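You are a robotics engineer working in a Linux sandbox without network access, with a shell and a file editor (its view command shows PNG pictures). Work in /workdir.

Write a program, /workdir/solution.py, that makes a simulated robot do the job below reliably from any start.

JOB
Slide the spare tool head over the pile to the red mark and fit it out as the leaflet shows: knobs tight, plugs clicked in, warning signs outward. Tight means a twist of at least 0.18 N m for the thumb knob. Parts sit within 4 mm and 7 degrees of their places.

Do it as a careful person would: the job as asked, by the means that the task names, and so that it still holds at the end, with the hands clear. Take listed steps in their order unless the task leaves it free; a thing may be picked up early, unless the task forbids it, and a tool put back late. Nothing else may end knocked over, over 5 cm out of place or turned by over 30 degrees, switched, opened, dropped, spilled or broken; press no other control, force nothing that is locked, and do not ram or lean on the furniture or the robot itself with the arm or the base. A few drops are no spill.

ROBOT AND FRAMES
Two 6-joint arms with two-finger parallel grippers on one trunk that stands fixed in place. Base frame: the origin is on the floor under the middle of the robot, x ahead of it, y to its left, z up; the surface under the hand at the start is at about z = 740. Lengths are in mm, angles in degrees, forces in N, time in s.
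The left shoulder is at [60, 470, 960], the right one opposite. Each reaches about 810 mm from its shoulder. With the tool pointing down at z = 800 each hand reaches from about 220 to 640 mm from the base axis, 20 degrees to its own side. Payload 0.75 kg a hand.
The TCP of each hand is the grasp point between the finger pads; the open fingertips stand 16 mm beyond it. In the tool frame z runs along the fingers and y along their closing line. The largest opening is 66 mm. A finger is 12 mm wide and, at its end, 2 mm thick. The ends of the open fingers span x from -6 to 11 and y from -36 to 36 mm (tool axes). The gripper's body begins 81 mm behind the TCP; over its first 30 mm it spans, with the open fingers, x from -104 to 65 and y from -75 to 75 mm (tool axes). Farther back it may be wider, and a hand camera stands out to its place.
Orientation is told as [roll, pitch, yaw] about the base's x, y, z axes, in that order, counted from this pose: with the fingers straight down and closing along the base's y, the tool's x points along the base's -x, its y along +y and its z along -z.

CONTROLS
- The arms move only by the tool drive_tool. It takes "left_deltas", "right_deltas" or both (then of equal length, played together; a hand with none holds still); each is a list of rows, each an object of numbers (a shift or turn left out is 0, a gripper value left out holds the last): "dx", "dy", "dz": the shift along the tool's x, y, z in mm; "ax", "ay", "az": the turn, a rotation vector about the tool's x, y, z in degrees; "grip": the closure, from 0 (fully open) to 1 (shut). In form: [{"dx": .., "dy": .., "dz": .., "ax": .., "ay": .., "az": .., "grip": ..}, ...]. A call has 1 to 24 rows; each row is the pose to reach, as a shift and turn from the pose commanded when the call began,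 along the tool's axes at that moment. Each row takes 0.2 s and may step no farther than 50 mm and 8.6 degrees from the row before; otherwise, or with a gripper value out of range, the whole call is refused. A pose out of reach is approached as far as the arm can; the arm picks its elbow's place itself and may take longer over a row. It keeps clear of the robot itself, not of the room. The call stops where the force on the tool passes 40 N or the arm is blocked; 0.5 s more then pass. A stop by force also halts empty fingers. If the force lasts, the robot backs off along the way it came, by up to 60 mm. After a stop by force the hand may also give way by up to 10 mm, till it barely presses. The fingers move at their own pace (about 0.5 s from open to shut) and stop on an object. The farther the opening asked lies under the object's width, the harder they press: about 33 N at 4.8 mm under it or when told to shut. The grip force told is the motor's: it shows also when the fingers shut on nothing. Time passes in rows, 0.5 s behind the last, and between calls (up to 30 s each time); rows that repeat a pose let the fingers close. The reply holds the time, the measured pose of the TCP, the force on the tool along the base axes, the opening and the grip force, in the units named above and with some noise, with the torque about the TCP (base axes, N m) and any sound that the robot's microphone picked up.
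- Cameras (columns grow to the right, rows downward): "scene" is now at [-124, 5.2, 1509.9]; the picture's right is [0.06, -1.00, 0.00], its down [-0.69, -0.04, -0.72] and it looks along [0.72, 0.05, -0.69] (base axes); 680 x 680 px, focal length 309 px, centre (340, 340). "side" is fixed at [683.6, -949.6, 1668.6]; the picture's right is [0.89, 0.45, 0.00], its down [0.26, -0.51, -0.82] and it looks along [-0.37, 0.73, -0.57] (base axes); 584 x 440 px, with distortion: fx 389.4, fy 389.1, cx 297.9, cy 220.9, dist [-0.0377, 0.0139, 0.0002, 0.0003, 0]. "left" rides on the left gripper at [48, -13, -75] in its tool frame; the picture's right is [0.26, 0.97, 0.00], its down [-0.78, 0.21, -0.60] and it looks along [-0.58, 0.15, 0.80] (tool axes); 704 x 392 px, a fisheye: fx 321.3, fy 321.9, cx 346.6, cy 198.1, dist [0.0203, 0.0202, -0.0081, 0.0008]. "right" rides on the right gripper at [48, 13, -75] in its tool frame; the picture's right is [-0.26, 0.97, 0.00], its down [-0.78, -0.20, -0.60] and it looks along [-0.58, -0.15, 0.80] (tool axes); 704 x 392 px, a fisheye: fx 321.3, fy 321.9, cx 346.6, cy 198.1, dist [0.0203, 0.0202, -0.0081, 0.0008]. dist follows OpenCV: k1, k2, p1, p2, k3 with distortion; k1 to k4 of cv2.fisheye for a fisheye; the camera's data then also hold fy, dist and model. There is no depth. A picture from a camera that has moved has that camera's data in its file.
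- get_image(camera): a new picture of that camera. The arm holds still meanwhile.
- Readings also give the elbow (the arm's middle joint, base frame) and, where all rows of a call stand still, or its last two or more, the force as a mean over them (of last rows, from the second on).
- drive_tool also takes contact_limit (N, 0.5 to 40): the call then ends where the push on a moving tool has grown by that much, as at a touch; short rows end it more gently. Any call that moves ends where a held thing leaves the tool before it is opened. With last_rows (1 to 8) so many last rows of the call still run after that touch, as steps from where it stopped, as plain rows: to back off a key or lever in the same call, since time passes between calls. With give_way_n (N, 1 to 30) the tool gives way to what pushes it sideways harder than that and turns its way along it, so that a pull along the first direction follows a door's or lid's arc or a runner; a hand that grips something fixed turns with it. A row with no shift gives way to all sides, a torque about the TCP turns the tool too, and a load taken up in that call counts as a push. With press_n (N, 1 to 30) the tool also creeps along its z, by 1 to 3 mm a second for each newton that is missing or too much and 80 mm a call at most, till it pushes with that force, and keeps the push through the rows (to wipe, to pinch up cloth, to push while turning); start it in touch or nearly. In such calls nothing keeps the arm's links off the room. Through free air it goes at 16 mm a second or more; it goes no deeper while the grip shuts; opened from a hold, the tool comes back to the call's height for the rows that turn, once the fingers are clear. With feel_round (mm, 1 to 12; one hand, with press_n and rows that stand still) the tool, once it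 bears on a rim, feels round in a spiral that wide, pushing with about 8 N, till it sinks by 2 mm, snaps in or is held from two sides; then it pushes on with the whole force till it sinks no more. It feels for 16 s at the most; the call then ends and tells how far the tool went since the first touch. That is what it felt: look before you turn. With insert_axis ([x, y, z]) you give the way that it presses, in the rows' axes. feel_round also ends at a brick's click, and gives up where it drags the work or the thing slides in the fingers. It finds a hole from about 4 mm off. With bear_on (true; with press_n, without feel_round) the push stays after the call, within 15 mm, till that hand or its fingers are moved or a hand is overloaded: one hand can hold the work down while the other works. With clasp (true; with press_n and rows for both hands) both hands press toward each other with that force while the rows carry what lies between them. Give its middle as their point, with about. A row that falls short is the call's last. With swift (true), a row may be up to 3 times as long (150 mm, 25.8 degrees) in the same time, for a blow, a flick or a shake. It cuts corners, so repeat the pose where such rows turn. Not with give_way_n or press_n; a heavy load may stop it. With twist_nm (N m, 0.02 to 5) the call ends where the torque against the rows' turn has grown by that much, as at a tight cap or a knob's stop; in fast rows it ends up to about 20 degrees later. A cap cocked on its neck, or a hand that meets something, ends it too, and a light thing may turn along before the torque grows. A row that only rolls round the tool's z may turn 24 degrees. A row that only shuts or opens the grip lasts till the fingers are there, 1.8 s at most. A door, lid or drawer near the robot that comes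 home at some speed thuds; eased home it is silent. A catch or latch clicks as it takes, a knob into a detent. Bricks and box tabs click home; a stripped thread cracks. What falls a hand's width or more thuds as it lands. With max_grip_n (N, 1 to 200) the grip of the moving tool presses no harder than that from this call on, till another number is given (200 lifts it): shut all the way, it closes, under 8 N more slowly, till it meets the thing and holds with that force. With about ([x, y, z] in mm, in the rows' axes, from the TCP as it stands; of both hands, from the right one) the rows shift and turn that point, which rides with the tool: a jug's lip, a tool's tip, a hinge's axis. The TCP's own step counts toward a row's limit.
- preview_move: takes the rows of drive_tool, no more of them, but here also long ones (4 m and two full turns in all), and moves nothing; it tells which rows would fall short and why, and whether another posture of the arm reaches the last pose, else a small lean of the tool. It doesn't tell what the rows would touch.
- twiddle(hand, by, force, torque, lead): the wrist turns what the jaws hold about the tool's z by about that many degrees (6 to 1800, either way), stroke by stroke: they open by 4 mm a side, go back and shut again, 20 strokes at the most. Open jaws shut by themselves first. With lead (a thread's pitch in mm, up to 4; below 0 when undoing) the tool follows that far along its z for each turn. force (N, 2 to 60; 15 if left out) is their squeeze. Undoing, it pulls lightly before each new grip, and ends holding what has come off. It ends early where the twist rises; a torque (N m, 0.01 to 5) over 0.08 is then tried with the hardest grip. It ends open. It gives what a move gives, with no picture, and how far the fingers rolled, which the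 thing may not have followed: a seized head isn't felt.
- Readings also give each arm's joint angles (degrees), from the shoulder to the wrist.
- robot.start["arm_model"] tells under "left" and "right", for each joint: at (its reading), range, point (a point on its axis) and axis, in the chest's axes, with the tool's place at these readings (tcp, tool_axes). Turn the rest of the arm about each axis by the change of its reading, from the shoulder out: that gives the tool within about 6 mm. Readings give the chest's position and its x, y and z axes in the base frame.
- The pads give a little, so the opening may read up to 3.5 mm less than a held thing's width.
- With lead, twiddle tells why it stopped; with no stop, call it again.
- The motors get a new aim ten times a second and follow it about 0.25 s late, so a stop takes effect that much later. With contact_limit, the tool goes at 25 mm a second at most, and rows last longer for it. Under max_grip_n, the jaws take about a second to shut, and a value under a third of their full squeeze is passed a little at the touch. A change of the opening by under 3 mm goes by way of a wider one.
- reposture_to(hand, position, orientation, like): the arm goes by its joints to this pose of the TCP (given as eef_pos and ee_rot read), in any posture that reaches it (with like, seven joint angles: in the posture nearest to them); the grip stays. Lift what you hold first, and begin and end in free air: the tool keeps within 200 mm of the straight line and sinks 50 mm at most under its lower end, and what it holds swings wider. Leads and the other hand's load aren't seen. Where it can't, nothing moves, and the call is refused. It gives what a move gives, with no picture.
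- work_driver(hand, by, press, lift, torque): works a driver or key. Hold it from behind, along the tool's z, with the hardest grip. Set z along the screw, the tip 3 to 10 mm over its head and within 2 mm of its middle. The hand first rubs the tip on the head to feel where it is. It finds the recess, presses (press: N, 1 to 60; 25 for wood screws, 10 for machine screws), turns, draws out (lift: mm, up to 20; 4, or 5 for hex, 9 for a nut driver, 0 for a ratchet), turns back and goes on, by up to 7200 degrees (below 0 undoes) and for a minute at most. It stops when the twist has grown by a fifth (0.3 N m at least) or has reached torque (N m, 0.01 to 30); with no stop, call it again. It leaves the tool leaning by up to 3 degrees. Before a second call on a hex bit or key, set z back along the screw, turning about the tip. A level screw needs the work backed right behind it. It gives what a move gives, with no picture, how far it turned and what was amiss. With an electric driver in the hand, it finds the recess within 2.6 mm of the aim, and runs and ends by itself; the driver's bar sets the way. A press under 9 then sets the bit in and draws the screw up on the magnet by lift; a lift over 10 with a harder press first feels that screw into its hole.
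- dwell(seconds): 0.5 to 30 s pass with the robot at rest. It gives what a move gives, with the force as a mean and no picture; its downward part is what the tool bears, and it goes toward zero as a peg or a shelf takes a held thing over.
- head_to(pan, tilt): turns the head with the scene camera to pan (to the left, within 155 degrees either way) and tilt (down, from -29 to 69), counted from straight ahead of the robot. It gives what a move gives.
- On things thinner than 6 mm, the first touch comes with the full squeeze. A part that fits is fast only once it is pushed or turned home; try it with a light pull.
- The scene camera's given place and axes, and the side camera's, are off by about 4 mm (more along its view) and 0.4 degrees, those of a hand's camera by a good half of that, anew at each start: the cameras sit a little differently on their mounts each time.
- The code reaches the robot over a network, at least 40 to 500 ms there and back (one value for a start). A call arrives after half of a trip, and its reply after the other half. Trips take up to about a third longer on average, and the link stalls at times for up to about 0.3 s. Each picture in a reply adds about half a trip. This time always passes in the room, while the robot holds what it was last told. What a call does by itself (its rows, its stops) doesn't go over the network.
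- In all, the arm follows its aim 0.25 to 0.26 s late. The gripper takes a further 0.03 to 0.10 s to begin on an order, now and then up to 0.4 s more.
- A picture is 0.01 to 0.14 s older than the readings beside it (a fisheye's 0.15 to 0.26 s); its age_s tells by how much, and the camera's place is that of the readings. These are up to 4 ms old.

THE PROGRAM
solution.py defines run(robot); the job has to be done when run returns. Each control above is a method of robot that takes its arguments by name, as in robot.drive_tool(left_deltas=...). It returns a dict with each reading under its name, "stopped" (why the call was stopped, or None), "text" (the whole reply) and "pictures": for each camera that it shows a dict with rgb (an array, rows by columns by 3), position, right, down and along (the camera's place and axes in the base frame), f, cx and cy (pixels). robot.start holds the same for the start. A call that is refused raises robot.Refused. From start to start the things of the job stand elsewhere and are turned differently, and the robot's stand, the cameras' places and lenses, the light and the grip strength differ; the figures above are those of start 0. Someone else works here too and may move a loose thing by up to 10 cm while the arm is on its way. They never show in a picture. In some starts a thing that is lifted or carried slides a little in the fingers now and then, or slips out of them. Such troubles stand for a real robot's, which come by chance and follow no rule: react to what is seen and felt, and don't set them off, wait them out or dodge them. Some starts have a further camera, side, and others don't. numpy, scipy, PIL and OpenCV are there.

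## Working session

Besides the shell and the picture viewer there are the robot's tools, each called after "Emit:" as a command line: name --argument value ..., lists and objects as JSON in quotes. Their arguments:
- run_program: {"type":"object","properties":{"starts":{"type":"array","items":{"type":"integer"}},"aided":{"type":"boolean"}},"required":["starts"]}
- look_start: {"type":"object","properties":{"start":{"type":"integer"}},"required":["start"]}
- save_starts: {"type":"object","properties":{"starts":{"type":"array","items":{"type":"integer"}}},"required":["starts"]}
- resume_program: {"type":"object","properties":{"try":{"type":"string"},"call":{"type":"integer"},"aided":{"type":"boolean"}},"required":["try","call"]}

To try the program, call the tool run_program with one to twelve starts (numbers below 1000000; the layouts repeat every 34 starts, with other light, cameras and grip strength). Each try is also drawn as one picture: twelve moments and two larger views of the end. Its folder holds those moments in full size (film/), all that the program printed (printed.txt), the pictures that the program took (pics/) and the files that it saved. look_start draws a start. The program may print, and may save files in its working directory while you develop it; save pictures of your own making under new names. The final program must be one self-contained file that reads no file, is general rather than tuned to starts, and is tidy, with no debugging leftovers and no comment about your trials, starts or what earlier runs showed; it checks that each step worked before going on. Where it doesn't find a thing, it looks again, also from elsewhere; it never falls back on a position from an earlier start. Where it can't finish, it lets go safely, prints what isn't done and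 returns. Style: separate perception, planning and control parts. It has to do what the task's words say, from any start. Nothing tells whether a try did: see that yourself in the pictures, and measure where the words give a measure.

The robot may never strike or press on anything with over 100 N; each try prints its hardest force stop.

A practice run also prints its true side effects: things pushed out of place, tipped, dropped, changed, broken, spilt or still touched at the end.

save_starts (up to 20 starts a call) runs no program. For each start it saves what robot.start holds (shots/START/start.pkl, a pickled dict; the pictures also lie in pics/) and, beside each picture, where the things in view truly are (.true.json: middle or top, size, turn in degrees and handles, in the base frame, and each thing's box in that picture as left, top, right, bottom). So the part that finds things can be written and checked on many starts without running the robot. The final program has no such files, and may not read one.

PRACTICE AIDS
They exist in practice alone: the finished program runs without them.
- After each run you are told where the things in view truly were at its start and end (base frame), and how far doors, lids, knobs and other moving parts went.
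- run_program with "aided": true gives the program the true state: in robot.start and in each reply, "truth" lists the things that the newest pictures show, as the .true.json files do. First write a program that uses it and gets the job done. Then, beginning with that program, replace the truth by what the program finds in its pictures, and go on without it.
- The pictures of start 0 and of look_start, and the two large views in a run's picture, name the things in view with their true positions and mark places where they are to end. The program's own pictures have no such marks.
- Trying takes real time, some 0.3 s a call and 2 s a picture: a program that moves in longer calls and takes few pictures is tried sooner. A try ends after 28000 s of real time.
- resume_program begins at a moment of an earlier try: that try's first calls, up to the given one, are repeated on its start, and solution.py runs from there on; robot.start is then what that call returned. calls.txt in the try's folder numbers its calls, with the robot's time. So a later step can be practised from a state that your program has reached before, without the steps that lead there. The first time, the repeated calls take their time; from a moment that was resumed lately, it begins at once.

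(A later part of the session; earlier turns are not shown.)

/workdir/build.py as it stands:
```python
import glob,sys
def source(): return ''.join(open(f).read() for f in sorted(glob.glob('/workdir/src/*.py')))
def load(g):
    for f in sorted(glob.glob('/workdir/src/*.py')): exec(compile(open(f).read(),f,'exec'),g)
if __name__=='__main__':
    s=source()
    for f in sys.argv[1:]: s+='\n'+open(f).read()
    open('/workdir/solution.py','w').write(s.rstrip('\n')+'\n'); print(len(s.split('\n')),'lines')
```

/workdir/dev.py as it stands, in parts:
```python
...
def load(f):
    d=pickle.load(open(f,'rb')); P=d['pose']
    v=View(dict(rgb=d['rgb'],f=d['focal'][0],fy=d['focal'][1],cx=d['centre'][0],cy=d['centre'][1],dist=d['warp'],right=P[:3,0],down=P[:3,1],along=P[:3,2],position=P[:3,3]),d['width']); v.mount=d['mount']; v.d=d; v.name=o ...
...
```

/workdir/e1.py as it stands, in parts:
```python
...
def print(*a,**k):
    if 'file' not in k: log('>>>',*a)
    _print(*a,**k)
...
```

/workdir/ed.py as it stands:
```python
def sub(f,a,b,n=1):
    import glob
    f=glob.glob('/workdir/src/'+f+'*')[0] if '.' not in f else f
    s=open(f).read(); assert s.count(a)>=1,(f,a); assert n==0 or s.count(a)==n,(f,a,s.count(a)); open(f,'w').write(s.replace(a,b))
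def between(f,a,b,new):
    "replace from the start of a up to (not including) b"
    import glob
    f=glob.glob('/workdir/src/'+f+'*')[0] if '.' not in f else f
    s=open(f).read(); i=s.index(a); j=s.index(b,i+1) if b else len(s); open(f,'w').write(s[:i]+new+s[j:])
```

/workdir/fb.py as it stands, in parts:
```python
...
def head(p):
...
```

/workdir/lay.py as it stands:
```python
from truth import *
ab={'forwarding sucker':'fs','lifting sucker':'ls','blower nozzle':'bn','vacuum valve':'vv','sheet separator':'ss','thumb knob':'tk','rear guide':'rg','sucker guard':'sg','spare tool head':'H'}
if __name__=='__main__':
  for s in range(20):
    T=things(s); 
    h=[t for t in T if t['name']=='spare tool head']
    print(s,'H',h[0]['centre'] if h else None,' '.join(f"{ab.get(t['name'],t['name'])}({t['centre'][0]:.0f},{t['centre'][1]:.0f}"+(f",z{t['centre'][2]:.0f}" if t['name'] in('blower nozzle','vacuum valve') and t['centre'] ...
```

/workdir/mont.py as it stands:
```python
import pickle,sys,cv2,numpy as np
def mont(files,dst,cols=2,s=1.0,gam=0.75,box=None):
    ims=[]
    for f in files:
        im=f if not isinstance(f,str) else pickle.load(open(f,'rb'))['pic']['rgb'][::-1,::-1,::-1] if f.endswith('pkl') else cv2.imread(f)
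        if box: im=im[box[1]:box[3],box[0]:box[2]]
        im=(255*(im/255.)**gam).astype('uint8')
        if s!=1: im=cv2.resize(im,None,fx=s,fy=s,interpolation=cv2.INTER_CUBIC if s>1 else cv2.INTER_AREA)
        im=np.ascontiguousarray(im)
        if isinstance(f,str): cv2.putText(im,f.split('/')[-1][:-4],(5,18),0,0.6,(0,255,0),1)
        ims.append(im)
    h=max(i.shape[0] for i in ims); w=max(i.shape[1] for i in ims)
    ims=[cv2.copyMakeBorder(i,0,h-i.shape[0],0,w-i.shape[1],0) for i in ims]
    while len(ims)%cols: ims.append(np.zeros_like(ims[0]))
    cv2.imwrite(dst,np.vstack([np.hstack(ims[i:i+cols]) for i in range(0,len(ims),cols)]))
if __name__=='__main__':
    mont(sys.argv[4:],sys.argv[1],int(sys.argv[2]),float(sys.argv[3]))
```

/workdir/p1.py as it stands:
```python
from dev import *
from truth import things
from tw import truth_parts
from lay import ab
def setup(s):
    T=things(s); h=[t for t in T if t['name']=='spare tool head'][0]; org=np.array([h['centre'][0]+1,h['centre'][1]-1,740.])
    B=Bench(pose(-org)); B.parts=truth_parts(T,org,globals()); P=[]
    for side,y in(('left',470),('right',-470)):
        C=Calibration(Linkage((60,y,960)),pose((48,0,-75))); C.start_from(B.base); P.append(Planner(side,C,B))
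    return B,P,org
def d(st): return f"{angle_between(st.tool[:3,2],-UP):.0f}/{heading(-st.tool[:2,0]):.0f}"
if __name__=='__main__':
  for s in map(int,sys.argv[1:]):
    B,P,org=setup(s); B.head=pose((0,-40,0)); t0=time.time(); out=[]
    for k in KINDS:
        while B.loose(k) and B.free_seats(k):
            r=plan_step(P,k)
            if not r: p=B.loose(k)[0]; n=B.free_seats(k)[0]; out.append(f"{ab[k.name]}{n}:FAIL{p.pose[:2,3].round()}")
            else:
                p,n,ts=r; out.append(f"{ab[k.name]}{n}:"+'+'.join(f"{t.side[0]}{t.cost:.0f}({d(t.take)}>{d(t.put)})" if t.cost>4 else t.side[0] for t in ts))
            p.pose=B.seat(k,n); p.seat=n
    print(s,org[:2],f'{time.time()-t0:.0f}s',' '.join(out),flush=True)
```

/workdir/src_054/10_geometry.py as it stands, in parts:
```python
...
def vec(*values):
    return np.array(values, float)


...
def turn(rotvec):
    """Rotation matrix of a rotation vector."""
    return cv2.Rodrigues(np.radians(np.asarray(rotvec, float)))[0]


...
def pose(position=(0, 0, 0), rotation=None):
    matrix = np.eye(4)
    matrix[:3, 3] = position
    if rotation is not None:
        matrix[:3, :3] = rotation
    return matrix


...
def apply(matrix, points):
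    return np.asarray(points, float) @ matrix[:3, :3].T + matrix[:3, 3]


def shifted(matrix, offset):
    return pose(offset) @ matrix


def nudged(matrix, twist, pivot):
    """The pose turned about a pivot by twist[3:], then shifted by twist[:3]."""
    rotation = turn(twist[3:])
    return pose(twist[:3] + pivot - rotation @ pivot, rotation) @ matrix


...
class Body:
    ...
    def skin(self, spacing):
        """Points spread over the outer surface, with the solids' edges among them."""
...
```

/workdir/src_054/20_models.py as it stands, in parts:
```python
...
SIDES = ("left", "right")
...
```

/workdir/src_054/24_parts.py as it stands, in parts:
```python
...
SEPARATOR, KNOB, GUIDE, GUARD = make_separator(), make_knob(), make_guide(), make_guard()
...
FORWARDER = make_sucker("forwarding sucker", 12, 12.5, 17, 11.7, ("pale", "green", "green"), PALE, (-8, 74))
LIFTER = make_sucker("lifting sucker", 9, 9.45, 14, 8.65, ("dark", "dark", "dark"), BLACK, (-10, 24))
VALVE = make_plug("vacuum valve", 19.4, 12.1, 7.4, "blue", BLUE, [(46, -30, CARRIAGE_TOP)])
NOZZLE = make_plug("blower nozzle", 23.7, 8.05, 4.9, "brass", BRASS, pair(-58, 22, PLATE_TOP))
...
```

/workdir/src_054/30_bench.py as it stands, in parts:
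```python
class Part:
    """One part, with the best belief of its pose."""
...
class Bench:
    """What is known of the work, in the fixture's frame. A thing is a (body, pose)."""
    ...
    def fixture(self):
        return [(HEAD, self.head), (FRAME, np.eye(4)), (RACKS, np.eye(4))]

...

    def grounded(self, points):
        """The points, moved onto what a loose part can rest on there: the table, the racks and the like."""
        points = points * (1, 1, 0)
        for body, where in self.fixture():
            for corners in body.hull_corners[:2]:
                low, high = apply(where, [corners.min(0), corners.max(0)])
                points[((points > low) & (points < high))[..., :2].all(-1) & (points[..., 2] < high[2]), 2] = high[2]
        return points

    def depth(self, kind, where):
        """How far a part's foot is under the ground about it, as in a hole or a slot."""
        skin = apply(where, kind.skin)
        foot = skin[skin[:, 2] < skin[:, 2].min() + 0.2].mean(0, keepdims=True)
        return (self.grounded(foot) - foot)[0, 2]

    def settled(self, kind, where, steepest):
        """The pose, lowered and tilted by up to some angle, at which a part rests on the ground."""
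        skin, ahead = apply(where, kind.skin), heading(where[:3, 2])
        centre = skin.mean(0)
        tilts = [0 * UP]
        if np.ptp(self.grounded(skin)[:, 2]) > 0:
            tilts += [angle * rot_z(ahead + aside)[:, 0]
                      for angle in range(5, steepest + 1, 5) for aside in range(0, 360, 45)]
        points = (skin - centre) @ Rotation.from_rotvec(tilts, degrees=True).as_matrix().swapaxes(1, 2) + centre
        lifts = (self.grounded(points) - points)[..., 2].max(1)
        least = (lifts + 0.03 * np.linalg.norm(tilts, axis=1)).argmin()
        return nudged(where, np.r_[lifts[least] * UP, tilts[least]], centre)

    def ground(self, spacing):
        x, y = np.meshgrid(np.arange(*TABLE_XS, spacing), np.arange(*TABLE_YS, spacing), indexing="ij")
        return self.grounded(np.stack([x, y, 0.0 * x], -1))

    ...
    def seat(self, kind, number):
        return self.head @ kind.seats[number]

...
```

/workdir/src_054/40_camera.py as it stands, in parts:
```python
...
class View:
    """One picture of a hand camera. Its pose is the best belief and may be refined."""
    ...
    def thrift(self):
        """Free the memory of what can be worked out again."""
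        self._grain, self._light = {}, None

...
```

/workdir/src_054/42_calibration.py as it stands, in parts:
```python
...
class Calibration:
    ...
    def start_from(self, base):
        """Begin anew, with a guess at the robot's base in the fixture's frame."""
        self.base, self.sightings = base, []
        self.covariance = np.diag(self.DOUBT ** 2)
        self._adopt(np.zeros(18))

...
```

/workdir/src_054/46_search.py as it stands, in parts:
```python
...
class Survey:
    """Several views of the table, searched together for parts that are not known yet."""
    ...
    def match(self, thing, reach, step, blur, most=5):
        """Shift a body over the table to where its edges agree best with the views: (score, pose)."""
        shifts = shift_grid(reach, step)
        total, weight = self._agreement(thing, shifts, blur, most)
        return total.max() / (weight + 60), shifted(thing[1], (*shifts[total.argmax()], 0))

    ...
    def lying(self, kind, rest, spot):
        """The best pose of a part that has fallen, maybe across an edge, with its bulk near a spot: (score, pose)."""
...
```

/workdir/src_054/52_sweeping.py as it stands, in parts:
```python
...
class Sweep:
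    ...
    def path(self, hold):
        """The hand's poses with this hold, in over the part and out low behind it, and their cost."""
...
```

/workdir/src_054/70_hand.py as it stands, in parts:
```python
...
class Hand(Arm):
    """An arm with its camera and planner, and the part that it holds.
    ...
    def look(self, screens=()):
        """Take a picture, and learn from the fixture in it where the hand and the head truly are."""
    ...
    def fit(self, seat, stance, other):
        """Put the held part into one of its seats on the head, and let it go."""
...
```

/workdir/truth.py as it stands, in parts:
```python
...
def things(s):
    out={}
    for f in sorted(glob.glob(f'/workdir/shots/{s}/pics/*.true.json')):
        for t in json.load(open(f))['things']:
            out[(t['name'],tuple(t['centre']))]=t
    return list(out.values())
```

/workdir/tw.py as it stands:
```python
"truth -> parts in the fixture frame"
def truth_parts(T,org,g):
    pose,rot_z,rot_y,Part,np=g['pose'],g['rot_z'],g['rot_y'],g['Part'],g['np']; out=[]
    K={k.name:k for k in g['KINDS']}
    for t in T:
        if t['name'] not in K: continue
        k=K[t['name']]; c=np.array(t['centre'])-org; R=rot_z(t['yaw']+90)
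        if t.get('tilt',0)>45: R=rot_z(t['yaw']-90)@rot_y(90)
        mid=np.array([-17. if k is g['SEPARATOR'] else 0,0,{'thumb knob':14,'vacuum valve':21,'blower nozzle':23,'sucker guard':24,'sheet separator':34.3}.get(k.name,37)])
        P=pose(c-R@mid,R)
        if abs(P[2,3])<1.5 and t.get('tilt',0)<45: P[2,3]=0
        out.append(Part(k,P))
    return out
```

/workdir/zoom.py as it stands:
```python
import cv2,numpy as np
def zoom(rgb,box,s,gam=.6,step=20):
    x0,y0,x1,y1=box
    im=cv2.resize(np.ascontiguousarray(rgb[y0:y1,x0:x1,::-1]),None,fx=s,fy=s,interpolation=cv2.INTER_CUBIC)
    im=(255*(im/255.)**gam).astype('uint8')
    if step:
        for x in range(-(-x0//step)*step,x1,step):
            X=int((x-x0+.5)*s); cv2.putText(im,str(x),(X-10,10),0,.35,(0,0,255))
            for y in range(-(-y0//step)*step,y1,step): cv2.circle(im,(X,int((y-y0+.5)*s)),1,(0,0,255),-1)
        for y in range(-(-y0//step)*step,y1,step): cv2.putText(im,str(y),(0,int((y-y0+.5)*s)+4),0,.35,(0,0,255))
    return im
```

View /workdir/v/a.png

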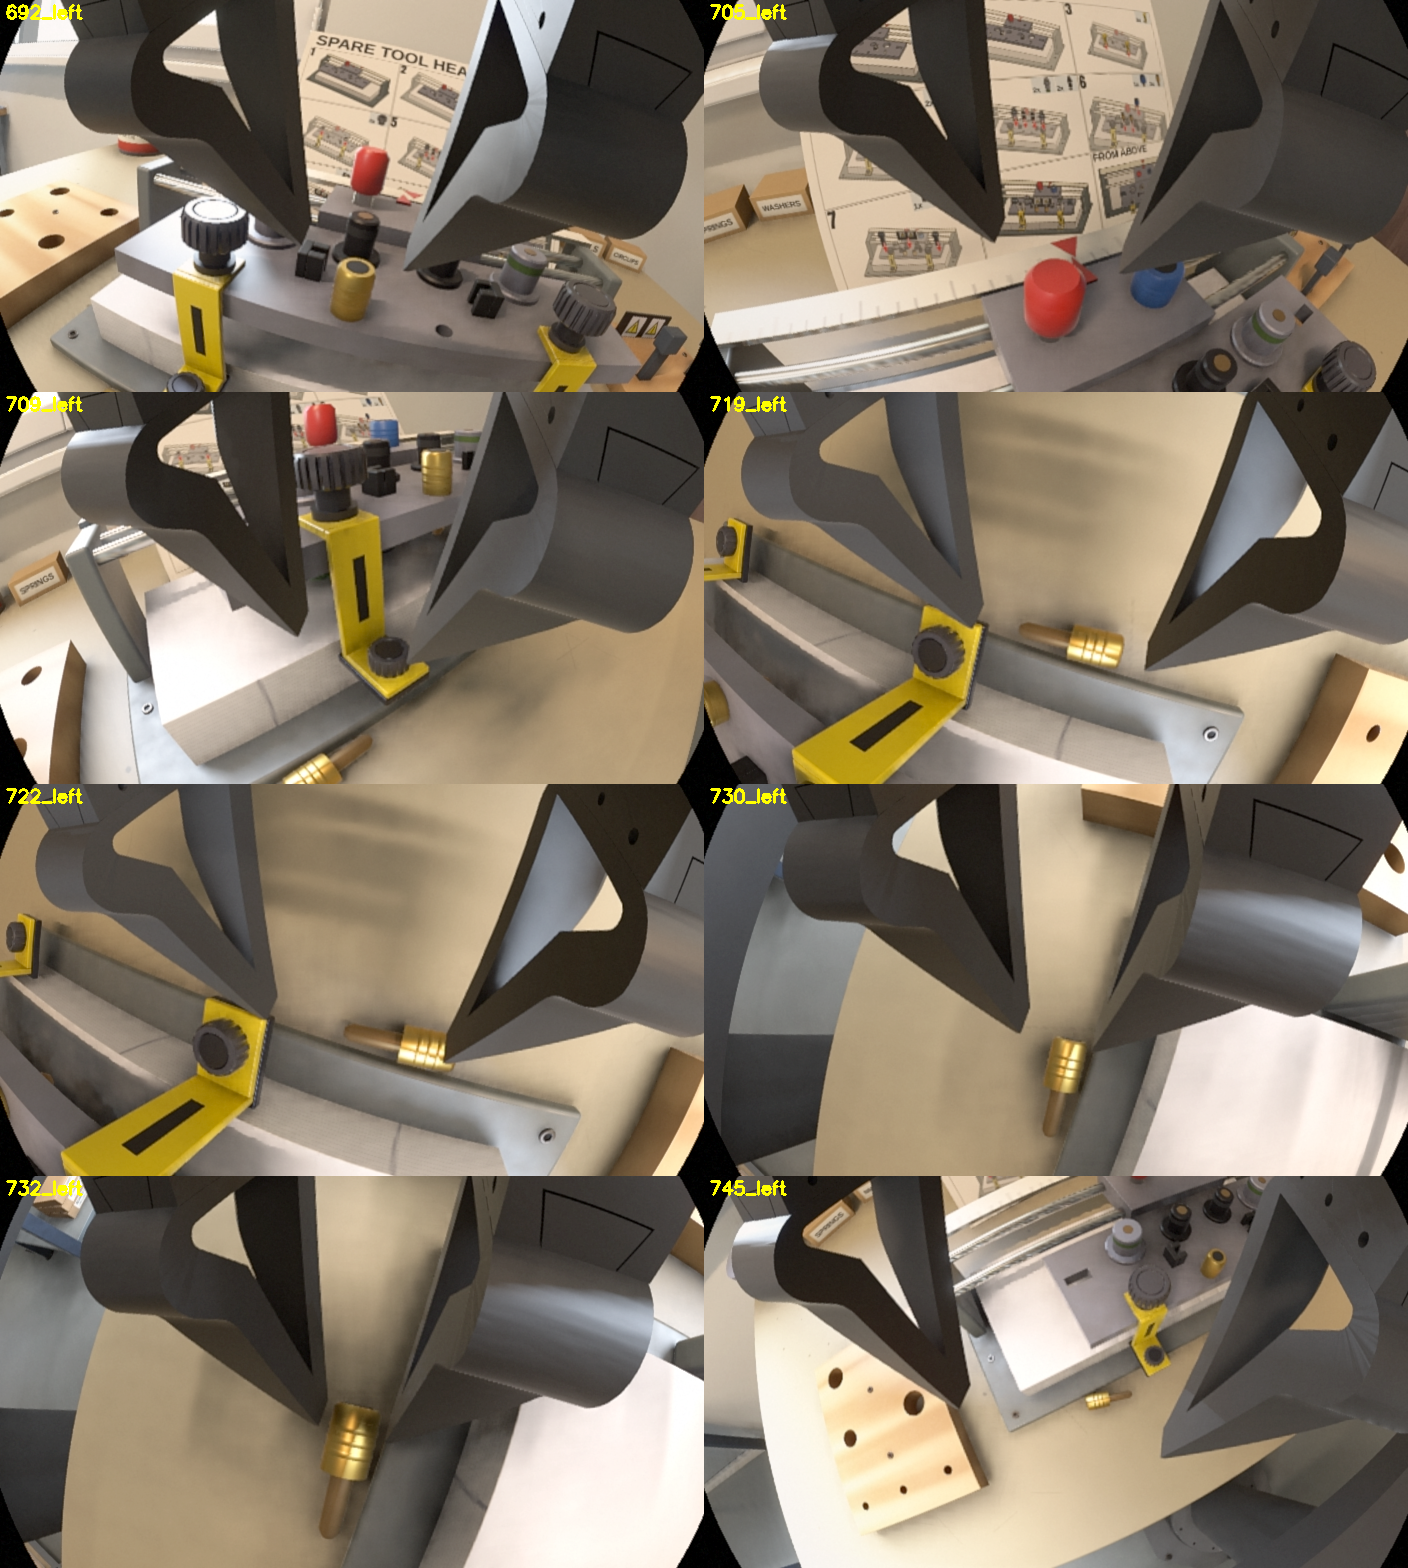

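Emit:
save_starts --starts '[20,21,22,23,24,25,26,27,28,29,30,31,32,33]'

```text
shots/20: start.pkl, pics/000_scene.true.json, pics/000_right.true.json, pics/000_left.true.json, pics/000_side.true.json
shots/21: start.pkl, pics/000_scene.true.json, pics/000_right.true.json, pics/000_left.true.json, pics/000_side.true.json
shots/22: start.pkl, pics/000_scene.true.json, pics/000_right.true.json, pics/000_left.true.json, pics/000_side.true.json
shots/23: start.pkl, pics/000_scene.true.json, pics/000_right.true.json, pics/000_left.true.json, pics/000_side.true.json
shots/24: start.pkl, pics/000_scene.true.json, pics/000_right.true.json, pics/000_left.true.json, pics/000_side.true.json
shots/25: start.pkl, pics/000_scene.true.json, pics/000_right.true.json, pics/000_left.true.json, pics/000_side.true.json
shots/26: start.pkl, pics/000_scene.true.json, pics/000_right.true.json, pics/000_left.true.json, pics/000_side.true.json
shots/27: start.pkl, pics/000_scene.true.json, pics/000_right.true.json, pics/000_left.true.json, pics/000_side.true.json
shots/28: start.pkl, pics/000_scene.true.json, pics/000_right.true.json, pics/000_left.true.json, pics/000_side.true.json
shots/29: start.pkl, pics/000_scene.true.json, pics/000_right.true.json, pics/000_left.true.json, pics/000_side.true.json
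shots/30: start.pkl, pics/000_scene.true.json, pics/000_right.true.json, pics/000_left.true.json, pics/000_side.true.json
shots/31: start.pkl, pics/000_scene.true.json, pics/000_right.true.json, pics/000_left.true.json, pics/000_side.true.json
shots/32: start.pkl, pics/000_scene.true.json, pics/000_right.true.json, pics/000_left.true.json, pics/000_side.true.json
shots/33: start.pkl, pics/000_scene.true.json, pics/000_right.true.json, pics/000_left.true.json, pics/000_side.true.json
```

```bash
cd /workdir && cat src/42_calibration* && sed -n 1,75p src/40_camera* && grep -n "^def \|^class " src/40_camera* && cat e1.py | head -70 && cat p5.py truth.py
```

```text
# =============================================================================
# Perception: where the hands truly are
# =============================================================================

class Calibration:
    """Turns an arm's readings into true poses in the fixture's frame.

    It learns six joint offsets, the pose of the arm's stand and that of the camera's
    mount from every picture in which the fixture is seen.
    """

    DOUBT = np.r_[1, 0.6, 0.6, 3, 1.5, 2.5, 40, 40, 4, 0.5, 0.5, 4, 3, 3, 4, 0.3, 0.3, 0.3]
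    SCATTER = vec(0.35, 0.35, 0.35, 0.07, 0.07, 0.07)       # what the model leaves over

    def __init__(self, linkage, mount):
        self.linkage = linkage
        self.read_mount = mount             # the camera in the tool's frame, as read
        self.seen_mount = mount             # the same, as the fingers show it
        self.start_from(np.eye(4))

    def start_from(self, base):
        """Begin anew, with a guess at the robot's base in the fixture's frame."""
        self.base, self.sightings = base, []
        self.covariance = np.diag(self.DOUBT ** 2)
        self._adopt(np.zeros(18))

    def _adopt(self, errors):
        self.errors = errors
        self.stand = nudged(self.base, errors[6:12], apply(self.base, self.linkage.shoulder))
        self.mount = nudged(self.read_mount, errors[12:], self.read_mount[:3, 3])

    @property
    def shoulder(self):
        return apply(self.stand, self.linkage.shoulder)

    def camera(self, joints):
        return self.stand @ self.linkage.tool(joints + self.errors[:6]) @ self.mount

    def tool(self, joints):
        return self.camera(joints) @ inverse(self.seen_mount)

    def flange(self, tools):
        """The poses that the linkage has to take for these true poses of the tool."""
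        return inverse(self.stand) @ tools @ self.seen_mount @ inverse(self.mount)

    def unflange(self, flange):
        return self.stand @ flange @ self.mount @ inverse(self.seen_mount)

    def joints(self, tools):
        return self.linkage.joints(self.flange(tools)) - self.errors[:6]

    def jacobian(self, joints, point):
        """Twist about a point that rides with the tool, per degree of each joint."""
        true = joints + self.errors[:6]
        lever = point - apply(self.stand, self.linkage.tool(true)[:3, 3])
        shift, spin = (self.stand[:3, :3] @ half for half in np.split(self.linkage.jacobian(true), 2))
        return np.r_[shift + np.radians(np.cross(spin.T, lever)).T, spin]

    def _slope(self, joints):
        camera = self.camera(joints)
        by_stand = np.eye(6)
        by_stand[:3, 3:] = np.radians(np.cross(np.eye(3), camera[:3, 3] - self.shoulder)).T
        by_mount = np.kron(np.eye(2), (camera @ inverse(self.mount))[:3, :3])
        return np.c_[self.jacobian(joints, camera[:3, 3]), by_stand, by_mount]

    def doubt(self, joints):
        """Covariance of the camera's pose at these readings."""
        slope = self._slope(joints)
        return slope @ self.covariance @ slope.T + np.diag(self.SCATTER ** 2)

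    def learn(self, joints, camera, covariance):
        """Take in one sighting, and fit all of them anew; those that misfit count less."""
        weight = np.linalg.inv(covariance + np.diag(self.SCATTER ** 2))
        self.sightings = self.sightings[:12] + self.sightings[12:][-24:] + [(joints, camera, weight)]
        for step in range(4 if len(self.sightings) < 8 else 2):
            info = np.diag(self.DOUBT ** -2.0)
            pull = -info @ self.errors
            for joints, camera, weight in self.sightings:
                slope, miss = self._slope(joints), twist_between(self.camera(joints), camera)
                if step:
                    weight = weight / (1 + miss @ weight @ miss / 30)
                info += slope.T @ weight @ slope
                pull += slope.T @ weight @ miss
            self.covariance = np.linalg.inv(info)
            self._adopt(self.errors + self.covariance @ pull)


def fit_camera(view, things, screens, doubt):
    """Correct the view's pose by the edges of things whose places are known."""
    slack = np.sqrt(np.diag(doubt))
    swing = norm(slack[3:]) + norm(slack[:3]) / 4
    freedom = np.linalg.cholesky(4 * doubt)
    start, tried = view.pose, []

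    def edges():
        return visible_edges(view, things, list(screens) + view.fingers(), 2.0)

    points, tangents = edges()
    swings = [np.eye(4)]
    if swing > 1.0 and len(points) > 40:
        span = min(3 * swing, 9.0)
        swings = best_swing(view, points[::2], tangents[::2], (span, span, span), 0.6, 2.0)
    for first in swings:
        view.pose = inverse(first) @ start
        for reaches in ((8, 6, 4), (3, 2, 1.5, 1.5)) if swing > 1.0 else ((4, 3, 2, 1.5, 1.5),):
            fit = fit_edges(view, *edges(), view.eye, freedom, reaches)
            view.pose = inverse(fit.motion) @ view.pose
        tried.append((fit, view.pose))
    fit, found = max(tried, key=lambda pair: pair[0].support)
    good = fit.support > 0.45 and fit.count > 60
    view.pose = found if good else start
    return fit if good else None


def head_shift(view, head, screens):
    """How far the head plainly lies along its rails from where it is believed, or 0."""
    points, tangents = visible_edges(view, [(HEAD, head)], screens + view.fingers(), 2.0)
    across = np.abs(tangents[:, 1]) < 0.8
    if across.sum() < 70:
        return 0.0
    shifts = np.arange(-1.5 * TRAVEL - 2, 4, 0.5) - head[1, 3]
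    moved = points[across] + shifts[:, None, None] * (0, 1, 0)
    scores = edge_agreement(view, *edge_normals(view, moved, tangents[across]), 1.2).mean(1) - np.abs(shifts) / 500
    plain = scores.max() > max(0.28, 1.4 * scores[np.abs(shifts) < 1.2].max(initial=0))
    return shifts[scores.argmax()] if plain else 0.0


def fit_mount(view):
    """The camera's pose in the tool's frame, by the edges of the open fingers."""
    tool = view.tool
    for reaches in ((7, 6, 5), (4, 3, 2, 1.5, 1.5)):
        points, tangents = visible_edges(view, fingers_at(tool, view.width))
        fit = fit_edges(view, points, tangents, view.eye, np.diag([1, 1, 1, 0.2, 0.2, 0.2]), reaches)
        tool = fit.motion @ tool
    return inverse(tool) @ view.pose, fit.support

# =============================================================================
# Perception: pictures, and fitting a body's edges to them
# =============================================================================

class View:
    """One picture of a hand camera. Its pose is the best belief and may be refined."""

    def __init__(self, picture, width=0.0):
        self.width = width              # the hand's opening
        self.mount = np.eye(4)          # the camera in the tool's frame
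        self.rgb = np.ascontiguousarray(picture["rgb"])
        self.focal = vec(picture["f"], picture["fy"])
        self.centre = vec(picture["cx"], picture["cy"])
        self.warp = np.array(picture["dist"], float)
        u, _, vt = np.linalg.svd(np.c_[picture["right"], picture["down"], picture["along"]])
        self.read_pose = pose(picture["position"], u @ vt)
        self.pose = self.read_pose.copy()
        self.tone = np.log(cv2.GaussianBlur(self.rgb.astype(np.float32), (0, 0), 0.7) + 20)
        self.size = vec(self.rgb.shape[1], self.rgb.shape[0])
        self._grain, self._light = {}, None

    @property
    def light(self):
        if self._light is None:
            self._light = (self.rgb.astype(np.float32) / 255) ** 2.2
        return self._light

    def thrift(self):
        """Free the memory of what can be worked out again."""
        self._grain, self._light = {}, None

    @property
    def eye(self):
        return self.pose[:3, 3]

    @property
    def tool(self):
        return self.pose @ inverse(self.mount)

    def fingers(self):
        return fingers_at(self.tool, self.width)

    def _bend(self, angle):
        a2, k = angle * angle, self.warp
        return 1 + a2 * (k[0] + a2 * (k[1] + a2 * (k[2] + a2 * k[3])))

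    def project(self, points):
        local = (points - self.eye) @ self.pose[:3, :3]
        radius = np.hypot(local[..., 0], local[..., 1]) + 1e-9
        angle = np.minimum(np.arctan2(radius, local[..., 2]), 1.6)
        gain = angle * self._bend(angle) / radius
        return self.centre + self.focal * local[..., :2] * gain[..., None]

    def rays(self, pixels):
        flat = (np.asarray(pixels, float) - self.centre) / self.focal
        radius = np.linalg.norm(flat, axis=-1, keepdims=True) + 1e-9
        angle = radius
        for _ in range(6):
            angle = radius / self._bend(angle)
        local = np.concatenate([flat / radius * np.sin(angle), np.cos(angle)], -1)
        return local @ self.pose[:3, :3].T

    def on_level(self, pixels, z):
        rays = self.rays(pixels)
        return self.eye + rays * ((z - self.eye[2]) / np.minimum(rays[..., 2:], -1e-3))

    def shows(self, pixels, border=4):
        inside = ((pixels > border) & (pixels < self.size - 1 - border)).all(-1)
        return inside & (np.linalg.norm(pixels - self.centre, axis=-1) < 352 - border)

    def grain(self, blur):
        """Edge direction (as a doubled angle) per pixel, saturating with contrast, in bytes about 128."""
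        if blur not in self._grain:
            gx = cv2.Sobel(self.tone, cv2.CV_32F, 1, 0, scale=1 / 8)
6:class View:
84:def sample(image, pixels):
94:def hidden(eye, points, things, grow):
103:def depth_image(view, things, coarseness=3):
116:def visible_edges(view, things, screens=(), grow=1.0):
131:def edge_normals(view, points, tangents):
137:def edge_agreement(view, pixels, normals, blur=0):
144:def nearest_edges(view, pixels, normals, reach):
164:def edge_centres(view, pixels, normals):
174:class Fit:
183:def fit_edges(view, points, tangents, pivot, freedom, reaches=(6, 4, 3, 2, 1.5, 1.5)):
215:def best_swing(view, points, tangents, spans, step, blur):
# experiment harness (dev only)
import os,pickle,sys,time,traceback
sys.path.insert(0,'/workdir')
from lay import ab
np.set_printoptions(suppress=True,precision=2,linewidth=170)
N=[0]; _log=open('log.txt','w')
def log(*a): print(*a,file=_log,flush=True)
def f2(x): return '['+' '.join(f'{v:.1f}' for v in np.ravel(x))+']'
def snd(r): return [l[:200] for l in r['text'].split('\n') if l and not l.startswith(('left_','right_','time_s','chest','head pan','stops so far','left joints','right joints'))]
def save(v,tag,**extra):
    os.makedirs('cap',exist_ok=True); N[0]+=1
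    pickle.dump(dict(rgb=v.rgb,focal=v.focal,centre=v.centre,warp=v.warp,pose=v.pose,mount=v.mount,width=v.width,head=JOB[0].bench.head[1,3],**extra),open(f'cap/{N[0]:03d}_{tag}.pkl','wb')); return N[0]
def wrap_(owner,name,after=None,before=None):
    f=getattr(owner,name) if not isinstance(owner,dict) else owner[name]
    def g(*a,**k):
        if before: before(*a,**k)
        r=f(*a,**k)
        if after: after(r,*a,**k)
        return r
    if isinstance(owner,dict): owner[name]=g
    else: setattr(owner,name,g)
G=globals(); JOB=[None]; T0=time.time(); _print=print
def print(*a,**k):
    if 'file' not in k: log('>>>',*a)
    _print(*a,**k)
def now(): return max(h.reading['time_s'] for h in JOB[0].hands.values())
def _held(r,v,tool,body,hold,screens,free=1.0):
    h,f=r; p=pose(apply(inverse(hold),PINCH)); kind=[k for k in KINDS if body in (k.body,k.held_body)][0]; n=save(v,'held',kind=kind.name,where=tool@h)
    log(f'   [{n}]','witness' if free is ALONG_PADS else 'held',f2(twist_between(hold@p,h@p)),round(f.support,2),f.count,'cam',v.fit and round(v.fit.support,2),'w',v.width,*(['toes',f2(apply(tool@h,kind.toes)-apply(JOB[0].bench.seat(kind,0),kind.toes))] if kind is GUARD and np.ndim(free) and free[1] else []))
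wrap_(G,'fit_held',_held)
def _stand(r,v,part,screens,*x,**k):
    w,f=r; n=save(v,'pre',kind=part.kind.name,where=w); log(f'   [{n}] pre',f2(twist_between(part.pose,w)),round(f.support,2),f.count,'cam',v.fit and (round(v.fit.support,2),v.fit.count))
wrap_(G,'fit_standing',_stand)
def _drive(r,a,*x,**k):
    s=snd(a.reading)
    if s: log('   !',a.side,a.reading['time_s'],s)
wrap_(Arm,'drive',_drive)
wrap_(Hand,'shift_tip',lambda r,a,place,off,*x,**k: log('   tip to',f2(off),f2(a.tip_miss(place)),a.read('wrist_force')))
wrap_(Hand,'settle_tip',lambda r,a,place,off,*x,**k: log('   settle',f2(off),f2(a.tip_miss(place)-off)))
def _seated(r,v,part,screens):
    w,f=r; n=save(v,'seated',kind=part.kind.name,where=w); log(f'   [{n}] seated',ab[part.kind.name],f2(twist_between(part.pose,w)),'z',round(w[2,3],1),round(f.support,2),f.count,'cam',v.fit and round(v.fit.support,2))
wrap_(G,'fit_seated',_seated)
wrap_(Bench,'move_head',lambda r,b,d:log('   HEAD moved',round(d,1),'to',round(b.head[1,3],1)))
wrap_(Arm,'press',lambda r,a,F,*x:norm(F) and log('   press',F[2],a.read('wrist_force'),f2(a.tool[:3,3])))
wrap_(Arm,'travel',lambda r,a,T,force=0*UP,**k:norm(force) and log('    twist',round(a.twist,2),a.read('wrist_force'),a.width,a.read('finger_force')))
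wrap_(Job,'__init__',lambda r,j,robot:JOB.__setitem__(0,j))
wrap_(Job,'locate',lambda r,j:log('located',j.busy.side,now(),f2(j.bench.base[:3,3])))
wrap_(Job,'calibrate',lambda V,j,h:log('cal',h.side,[v.fit and round(v.fit.support,2) for v in V],f2(h.calibration.errors[:6])))
wrap_(Survey,'add',lambda r,s,v:save(v,'sv',fit=v.fit and v.fit.support))
wrap_(Job,'search',lambda r,j,s,w:log('== searched',len(s.views),N[0],now(),' '.join(ab[p.kind.name]+f2(p.pose[:3,3].round()).replace('.0','')+'L'*int(p.pose[2,2]<.9) for p in j.bench.parts if p.seat is None),'missing',[ab[k.name] for k in KINDS if j.bench.missing(k)]))
def _offered(r,v,part,screens,*x):
    w,f=r; n=save(v,'offer',kind=part.kind.name,where=w); log(f'   [{n}] offered',f2(twist_between(part.pose@pose(GUARD.middle),w@pose(GUARD.middle))),round(f.support,2),f.count)
wrap_(G,'fit_offered',_offered)
wrap_(Hand,'_grip',lambda r,a,*x:log('   grip',a.side,a.width,a.read('finger_force'),a.read('wrist_force')))
def _st(s): return 'held' if s.tool is None else f"{angle_between(s.tool[:3,2],-UP):.0f}/{heading(-s.tool[:2,0]):.0f}"
SEAT=[0,1]
wrap_(Job,'deliver',before=lambda j,part,seat,ts:SEAT.__setitem__(slice(0,2),[seat,len(ts)]))
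wrap_(Job,'fetch',before=lambda j,part,g,ts,sw:SEAT.__setitem__(slice(0,2),['F',len(ts)]))
wrap_(Job,'handling',before=lambda j,part,t:log('==',ab[part.kind.name],SEAT[0],t.side,SEAT[1],'g',t.grasp,_st(t.take),_st(t.put),'cost',round(t.cost,1),'t',now()))
wrap_(Arm,'set_opening',lambda r,a,w,sq=None:sq and sq<200 and log('   squeeze',sq,a.width))
wrap_(Hand,'sweep',lambda r,h,p:log('   swept',f2(h.part.middle),h.read('wrist_force')),before=lambda h,p:log('== sweep 0',h.side,'1 t',now()))
wrap_(Hand,'press_in',before=lambda a,p,t:log('== pressin 0',t.side,'1',_st(t.take),'t',now()))
wrap_(Hand,'tighten',before=lambda a,k,st:log('== tighten',st.side,st.lean,st.sweep,'t',now()))
wrap_(Hand,'slide',before=lambda a,st:log('== slide',a.side,_st(st),'t',now()))
wrap_(Hand,'square',before=lambda a,p,st:log('== square 0',a.side,'1',_st(st),'t',now()))
TR={}
def _truth(v,a):
    T=a.robot.last.get('truth') or []
    h=[t for t in T if t['name']=='spare tool head']
    for t in T:
from p1 import *
for s in map(int,sys.argv[1:]):
    B,P,org=setup(s); B.head=pose((0,-40,0)); B.leaflet=LEAFLET,pickle.load(open('leaflets.pkl','rb')).get(s,pose((195,-100,0),rot_z(-3))); t0=time.time(); out=[]
    for k in KINDS:
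        while B.loose(k) and B.free_seats(k):
            r=plan_step(P,k)
            if not r: p=B.loose(k)[0]; n=B.free_seats(k)[0]; out.append(f"{ab[k.name]}{n}:FAIL")
            else:
                p,n,ts=r
                flip=k is GUIDE and abs(heading((ts[-1].put.tool@inverse(inverse(p.pose)@ts[0].take.tool) if len(ts)==1 else ts[1].put.tool@inverse(ts[1].take.tool)@ts[0].put.tool@inverse(ts[0].take.tool)@p.pose)[:3,0]))>90
                if len(ts)>1 or flip: out.append(f"{ab[k.name]}{n}:"+'+'.join(f"{t.side[0]}{t.cost:.0f}" for t in ts)+f"@{ts[0].place[0,3]:.0f}"+' FLIP'*int(flip))
            p.pose=B.seat(k,n); p.seat=n
    print(s,org[:2],f'{time.time()-t0:.0f}s',' '.join(out),flush=True)
import json,glob
def things(s):
    out={}
    for f in sorted(glob.glob(f'/workdir/shots/{s}/pics/*.true.json')):
        for t in json.load(open(f))['things']:
            out[(t['name'],tuple(t['centre']))]=t
    return list(out.values())
```

```bash
cd /workdir && cat p1.py; cat > near.py <<'E'
from truth import things
from lay import ab
for s in range(34):
    T=things(s); h=[t for t in T if t['name']=='spare tool head'][0]['centre']
    out=[]
    for t in T:
        if t['name'] not in ab or t['name'] in('spare tool head','rear guide','sucker guard'): continue
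        x,y,z=t['centre'][0]-h[0],t['centre'][1]-h[1],t['centre'][2]-740
        if -150<x<0 and -260<y<230: out.append(f"{ab[t['name']]}({x:.0f},{y:.0f},{z:.0f})")
    print(s,len(T),' '.join(out))
print([t for t in things(32) if 'valve' in t['name']])
E
python near.py
```

```text
from dev import *
from truth import things
from tw import truth_parts
from lay import ab
def setup(s):
    T=things(s); h=[t for t in T if t['name']=='spare tool head'][0]; org=np.array([h['centre'][0]+1,h['centre'][1]-1,740.])
    B=Bench(pose(-org)); B.parts=truth_parts(T,org,globals()); P=[]
    for side,y in(('left',470),('right',-470)):
        C=Calibration(Linkage((60,y,960)),pose((48,0,-75))); C.start_from(B.base); P.append(Planner(side,C,B))
    return B,P,org
def d(st): return f"{angle_between(st.tool[:3,2],-UP):.0f}/{heading(-st.tool[:2,0]):.0f}"
if __name__=='__main__':
  for s in map(int,sys.argv[1:]):
    B,P,org=setup(s); B.head=pose((0,-40,0)); t0=time.time(); out=[]
    for k in KINDS:
        while B.loose(k) and B.free_seats(k):
            r=plan_step(P,k)
            if not r: p=B.loose(k)[0]; n=B.free_seats(k)[0]; out.append(f"{ab[k.name]}{n}:FAIL{p.pose[:2,3].round()}")
            else:
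                p,n,ts=r; out.append(f"{ab[k.name]}{n}:"+'+'.join(f"{t.side[0]}{t.cost:.0f}({d(t.take)}>{d(t.put)})" if t.cost>4 else t.side[0] for t in ts))
            p.pose=B.seat(k,n); p.seat=n
    print(s,org[:2],f'{time.time()-t0:.0f}s',' '.join(out),flush=True)
0 15 fs(-60,206,37) bn(-149,50,23) vv(-136,-38,21)
1 15 tk(-120,-243,14) vv(-131,168,21)
2 15 ls(-23,212,37) ls(-139,158,37) tk(-137,-94,14)
3 16 fs(-128,188,37) ls(-140,127,37) tk(-114,-155,14)
4 15 ss(-89,-238,34) bn(-138,190,23) vv(-89,208,21)
5 15 ls(-71,210,37) fs(-144,41,37) tk(-128,-62,14) tk(-147,-128,14)
6 15 bn(-136,-35,23) tk(-126,-246,14) bn(-129,-122,23)
7 15 ls(-50,194,37) bn(-98,75,23)
8 15 bn(-133,109,23) vv(-144,65,21)
9 15 fs(-138,15,37) ls(-30,204,37) bn(-136,96,23) tk(-149,-160,14)
10 15 bn(-98,161,23)
11 15 vv(-2,192,21)
12 14 
13 15 fs(-138,185,37) bn(-137,131,23)
14 15 ls(-148,203,37) ss(-144,-176,34)
15 15 ss(-142,-13,34)
16 15 bn(-101,128,23)
17 15 ls(-112,183,37) fs(-106,-16,37) bn(-133,64,23) vv(-12,165,31)
18 16 ls(-71,193,37) ss(-133,-214,34)
19 15 tk(-135,-188,14)
20 15 ls(-109,114,37) fs(-148,51,37) tk(-147,-214,14)
21 15 ls(-128,118,37) ss(-113,-35,34) bn(-144,224,23)
22 15 bn(-45,209,23) tk(-142,-169,14)
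23 15 bn(-117,1,23)
24 15 tk(-103,-60,14)
25 16 
26 15 fs(-101,179,37) bn(-95,80,23) vv(-111,-68,21)
27 14 ls(-137,46,37)
28 15 bn(-101,133,23) vv(-57,171,22)
29 15 fs(-113,71,37) bn(-41,221,23)
30 15 ss(-146,-67,34) tk(-102,-257,14) vv(-149,102,21)
31 15 ls(-122,14,37) bn(-125,183,23) vv(-31,163,31)
32 15 ls(-132,35,37) vv(-90,84,22)
33 15 bn(-97,67,23)
[{'name': 'vacuum valve', 'centre': [449.0, 55.0, 762.0], 'size': [24.0, 24.0, 42.0], 'yaw': 100.0, 'tilt': 90, 'foot_top_z': [748.0, 776.0]}]
```

```bash
cd /workdir && cat > rp.py <<'E'
# replay the pictures of a clean run: re-derive camera poses
from dev import *
def replay(run,start,upto=9999,keep=0):
    f=f'v/{run}.pkl'
    if os.path.exists(f): D=pickle.load(open(f,'rb'))
    else: D=None
    S=pickle.load(open(f'shots/{start}/start.pkl','rb'))
    class R: pass
    R.start=S
    from truth import things
    h=[t for t in things(start) if t['name']=='spare tool head'][0]['centre']; org=vec(h[0]+1,h[1]-1,740)
    B=Bench(pose(-org)); H={s:Hand(R,s,B) for s in SIDES}
    for s in SIDES: H[s].calibration.start_from(B.base)
    V={}; poses={}
    for p in sorted(glob.glob(f'runs/{run}/pics/*.png')):
        n,side=os.path.basename(p)[:-4].split('_'); n=int(n)
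        if n==0 or n>upto or side not in SIDES: continue
        if D is not None and n<keep: continue
        if D is None and 95<n<keep and n%3: continue
        d=json.load(open(p[:-3]+'json')); d['rgb']=cv2.imread(p)[...,::-1]; hand=H[side]
        if D is not None:
            if n in D[0]: v=View(d,66.); v.pose=D[0][n]; v.mount=hand.calibration.read_mount; v.name=f'{n}_{side}'; V[n]=v
            continue
        class RR:
            @staticmethod
            def get_image(camera): return {'pictures':{side:d}}
        hand.robot=RR
        if n>85 and B.head[1,3]>-20: B.head=pose((0,-40,0))
        v=hand.look(); v.name=f'{n}_{side}'; v.thrift(); poses[n]=v.pose
        if n>=keep: V[n]=v
    if D is None: pickle.dump((poses,B.head),open(f,'wb'))
    else: B.head=D[1]
    return B,H,V
if __name__=='__main__':
    B,H,V=replay(sys.argv[1],int(sys.argv[2]),keep=int(sys.argv[3]))
    print(B.head[1,3],[(n,v.fit and round(v.fit.support,2)) for n,v in V.items()])
E
(python rp.py 054_start32 32 640 > a.txt 2>&1 &  python rp.py 054_start33 33 700 > b.txt 2>&1; wait); cut -c1-1500 a.txt b.txt | sed 's/np.float64//g'
```

```text
-40.0 [(640, None), (643, 0.61), (645, 0.64), (647, 0.57), (651, 0.58), (653, 0.67), (656, 0.54), (659, 0.64), (661, 0.64), (663, 0.57), (666, 0.78), (668, 0.73), (671, 0.59), (675, 0.52), (678, 0.78), (681, 0.56), (684, 0.46), (687, 0.73), (690, None), (693, 0.6), (695, 0.49), (698, None), (701, 0.56), (703, 0.55), (705, 0.54), (709, 0.62), (711, 0.56), (713, 0.59), (717, 0.62), (719, 0.71), (722, None), (725, 0.58), (727, 0.48), (730, 0.77), (732, 0.62), (736, 0.61), (740, 0.75), (743, 0.75), (745, 0.7), (747, 0.6), (751, None), (755, 0.51), (757, 0.61), (759, 0.57), (761, 0.54), (763, 0.55), (767, 0.62), (770, 0.56), (772, 0.55), (774, 0.62), (776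, 0.62), (778, 0.77), (782, 0.48), (785, 0.61), (788, 0.68), (790, 0.59), (792, 0.71), (794, 0.62), (797, 0.55), (799, 0.71), (802, 0.61), (807, 0.7), (809, 0.66), (811, 0.55), (815, None), (817, None), (823, None), (825, 0.49), (829, 0.48), (834, None), (844, 0.53), (848, None), (850, None), (857, None), (861, None), (864, None), (869, None), (871, None), (880, 0.46), (884, 0.53)]
-42.5 [(705, 0.49), (709, None), (712, 0.46), (714, 0.51), (716, None), (719, 0.58), (722, 0.58), (730, None), (732, None), (745, 0.51), (747, 0.46), (749, 0.58), (752, 0.55), (761, 0.52), (764, 0.53)]
```

```bash
cd /workdir && cat > r32.py <<'E'
from rp import *
B,H,V=replay('054_start32',32,keep=640)
for k in (SEPARATOR,KNOB,LIFTER,FORWARDER):
    for n in range(2):
        p=Part(k,B.seat(k,n)); p.seat=n; B.parts.append(p)
lost=Part(VALVE,pose((-88,84,0)))
for nums in ([643,645,647],[643,645,647,651,653,656],[643,645,647,651,653,656,659,661,663,666,668,671]):
    S=Survey(B,[lost],[V[n] for n in nums]); rest=VALVE.rests[1]
    spots=S.spots(VALVE,apply(rest,VALVE.bulk)[2])[:3]; print(spots)
    t=time.time(); sc,w=S.lying(VALVE,rest,spots[0]); print(sc,w[:3,2],apply(w,VALVE.middle),time.time()-t)
    true=pose(rotation=turn((0,90,0))); true=shifted(true,vec(-91,85,21.9)-apply(true,VALVE.middle))
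    print('true',[round(S.match((VALVE.body,nudged(true,vec(0,0,0,0,0,y),apply(true,VALVE.middle))),4,.5,.8)[0],2) for y in (-15,-10,-5,0,5,10,15)])
print(VALVE.rests[1][:3,2:], VALVE.skin.mean(0), NOZZLE.rests[1][:3,2:], NOZZLE.skin.mean(0))
E
python r32.py
```

```text
[[-80.    94.    21.79]
 [-44.    18.   111.99]
 [-84.     2.    21.79]]
0.24802115182002338 [-1.   -0.05 -0.07] [-53.5   67.59 113.1 ] 1.0939583778381348
true [np.float64(0.11), np.float64(0.15), np.float64(0.19), np.float64(0.29), np.float64(0.39), np.float64(0.46), np.float64(0.4)]
[[-80.    90.    21.79]
 [ -8.    50.   111.99]
 [-12.   162.    21.79]]
0.19302119607410442 [-1.    0.03 -0.04] [-53.48  67.86 112.44] 1.5879595279693604
true [np.float64(0.19), np.float64(0.24), np.float64(0.28), np.float64(0.37), np.float64(0.47), np.float64(0.54), np.float64(0.47)]
[[-80.    90.    21.79]
 [ -8.    50.   111.99]
 [-32.    46.   111.99]]
0.23637491709144445 [-0.04  0.99  0.12] [-63.23  58.79 112.15] 1.6162352561950684
true [np.float64(0.19), np.float64(0.23), np.float64(0.27), np.float64(0.35), np.float64(0.45), np.float64(0.5), np.float64(0.45)]
[[ 0.99  0.  ]
 [-0.14  0.  ]
 [ 0.   11.99]] [ 1.14 -0.   27.61] [[ 0.99  0.  ]
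 [-0.14  0.  ]
 [ 0.    7.98]] [-0.94  0.   30.03]
```

```bash
cd /workdir && python - <<'E'
from ed import *
sub('30','''    def grounded(self, points):
        """The points, moved onto what a loose part can rest on there: the table, the racks and the like."""
        points = points * (1, 1, 0)
        for body, where in self.fixture():
            for corners in body.hull_corners[:2]:
                low, high = apply(where, [corners.min(0), corners.max(0)])
                points[((points > low) & (points < high))[..., :2].all(-1) & (points[..., 2] < high[2]), 2] = high[2]
        return points
''','''    def grounded(self, points, highest=np.inf):
        """The points, moved onto what a loose part can rest on there: the table, the racks and the like."""
        points = points * (1, 1, 0)
        for body, where in self.fixture():
            for corners in body.hull_corners[:2]:
                low, high = apply(where, [corners.min(0), corners.max(0)])
                over = ((points > low) & (points < high))[..., :2].all(-1)
                points[over & (points[..., 2] < high[2]) & (high[2] < highest), 2] = high[2]
        return points

    def sunk(self, skins):
        """How deep each of some skins is in the ground. What rises high over their feet is a wall, not ground."""
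        feet = skins[..., 2].min(-1).max()
        return (self.grounded(skins, feet + 30) - skins)[..., 2].max(-1)
''')
sub('30','''        if np.ptp(self.grounded(skin)[:, 2]) > 0:''','''        if np.ptp(self.grounded(skin, skin[:, 2].min() + 30)[:, 2]) > 0:''')
sub('30','''        lifts = (self.grounded(points) - points)[..., 2].max(1)
''','''        lifts = self.sunk(points)
''')
sub('46','''            skin = apply(where, kind.skin)
            return (self.bench.grounded(skin) - skin)[:, 2].max() < 2
''','''            return self.bench.sunk(apply(where, kind.skin)) < 2
''')
E
python r32.py; grep -n "settled\|grounded" src/*
```

```text
[[-80.    94.    21.79]
 [-44.    18.   111.99]
 [-84.     2.    21.79]]
0.4652349689405163 [ 0.98  0.21 -0.02] [-90.67  84.95  22.1 ] 0.9922149181365967
true [np.float64(0.11), np.float64(0.15), np.float64(0.19), np.float64(0.29), np.float64(0.39), np.float64(0.46), np.float64(0.4)]
[[-80.    90.    21.79]
 [ -8.    50.   111.99]
 [-12.   162.    21.79]]
0.5358311316843923 [0.98 0.17 0.02] [-90.73  85.24  21.8 ] 1.5043694972991943
true [np.float64(0.19), np.float64(0.24), np.float64(0.28), np.float64(0.37), np.float64(0.47), np.float64(0.54), np.float64(0.47)]
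[[-80.    90.    21.79]
 [ -8.    50.   111.99]
 [-32.    46.   111.99]]
0.5048331126670847 [ 0.98  0.18 -0.02] [-90.73  84.73  22.11] 1.5397281646728516
true [np.float64(0.19), np.float64(0.23), np.float64(0.27), np.float64(0.35), np.float64(0.45), np.float64(0.5), np.float64(0.45)]
[[ 0.99  0.  ]
 [-0.14  0.  ]
 [ 0.   11.99]] [ 1.14 -0.   27.61] [[ 0.99  0.  ]
 [-0.14  0.  ]
 [ 0.    7.98]] [-0.94  0.   30.03]
src/30_bench.py:47:    def grounded(self, points, highest=np.inf):
src/30_bench.py:60:        return (self.grounded(skins, feet + 30) - skins)[..., 2].max(-1)
src/30_bench.py:66:        return (self.grounded(foot) - foot)[0, 2]
src/30_bench.py:68:    def settled(self, kind, where, steepest):
src/30_bench.py:73:        if np.ptp(self.grounded(skin, skin[:, 2].min() + 30)[:, 2]) > 0:
src/30_bench.py:83:        return self.grounded(np.stack([x, y, 0.0 * x], -1))
src/46_search.py:134:            return kind.body, self.bench.settled(kind, flat, 45)
src/46_search.py:148:        return score, self.bench.settled(kind, where, 0)
src/70_hand.py:287:            part.pose = self.bench.settled(part.kind, part.pose, 0)
```

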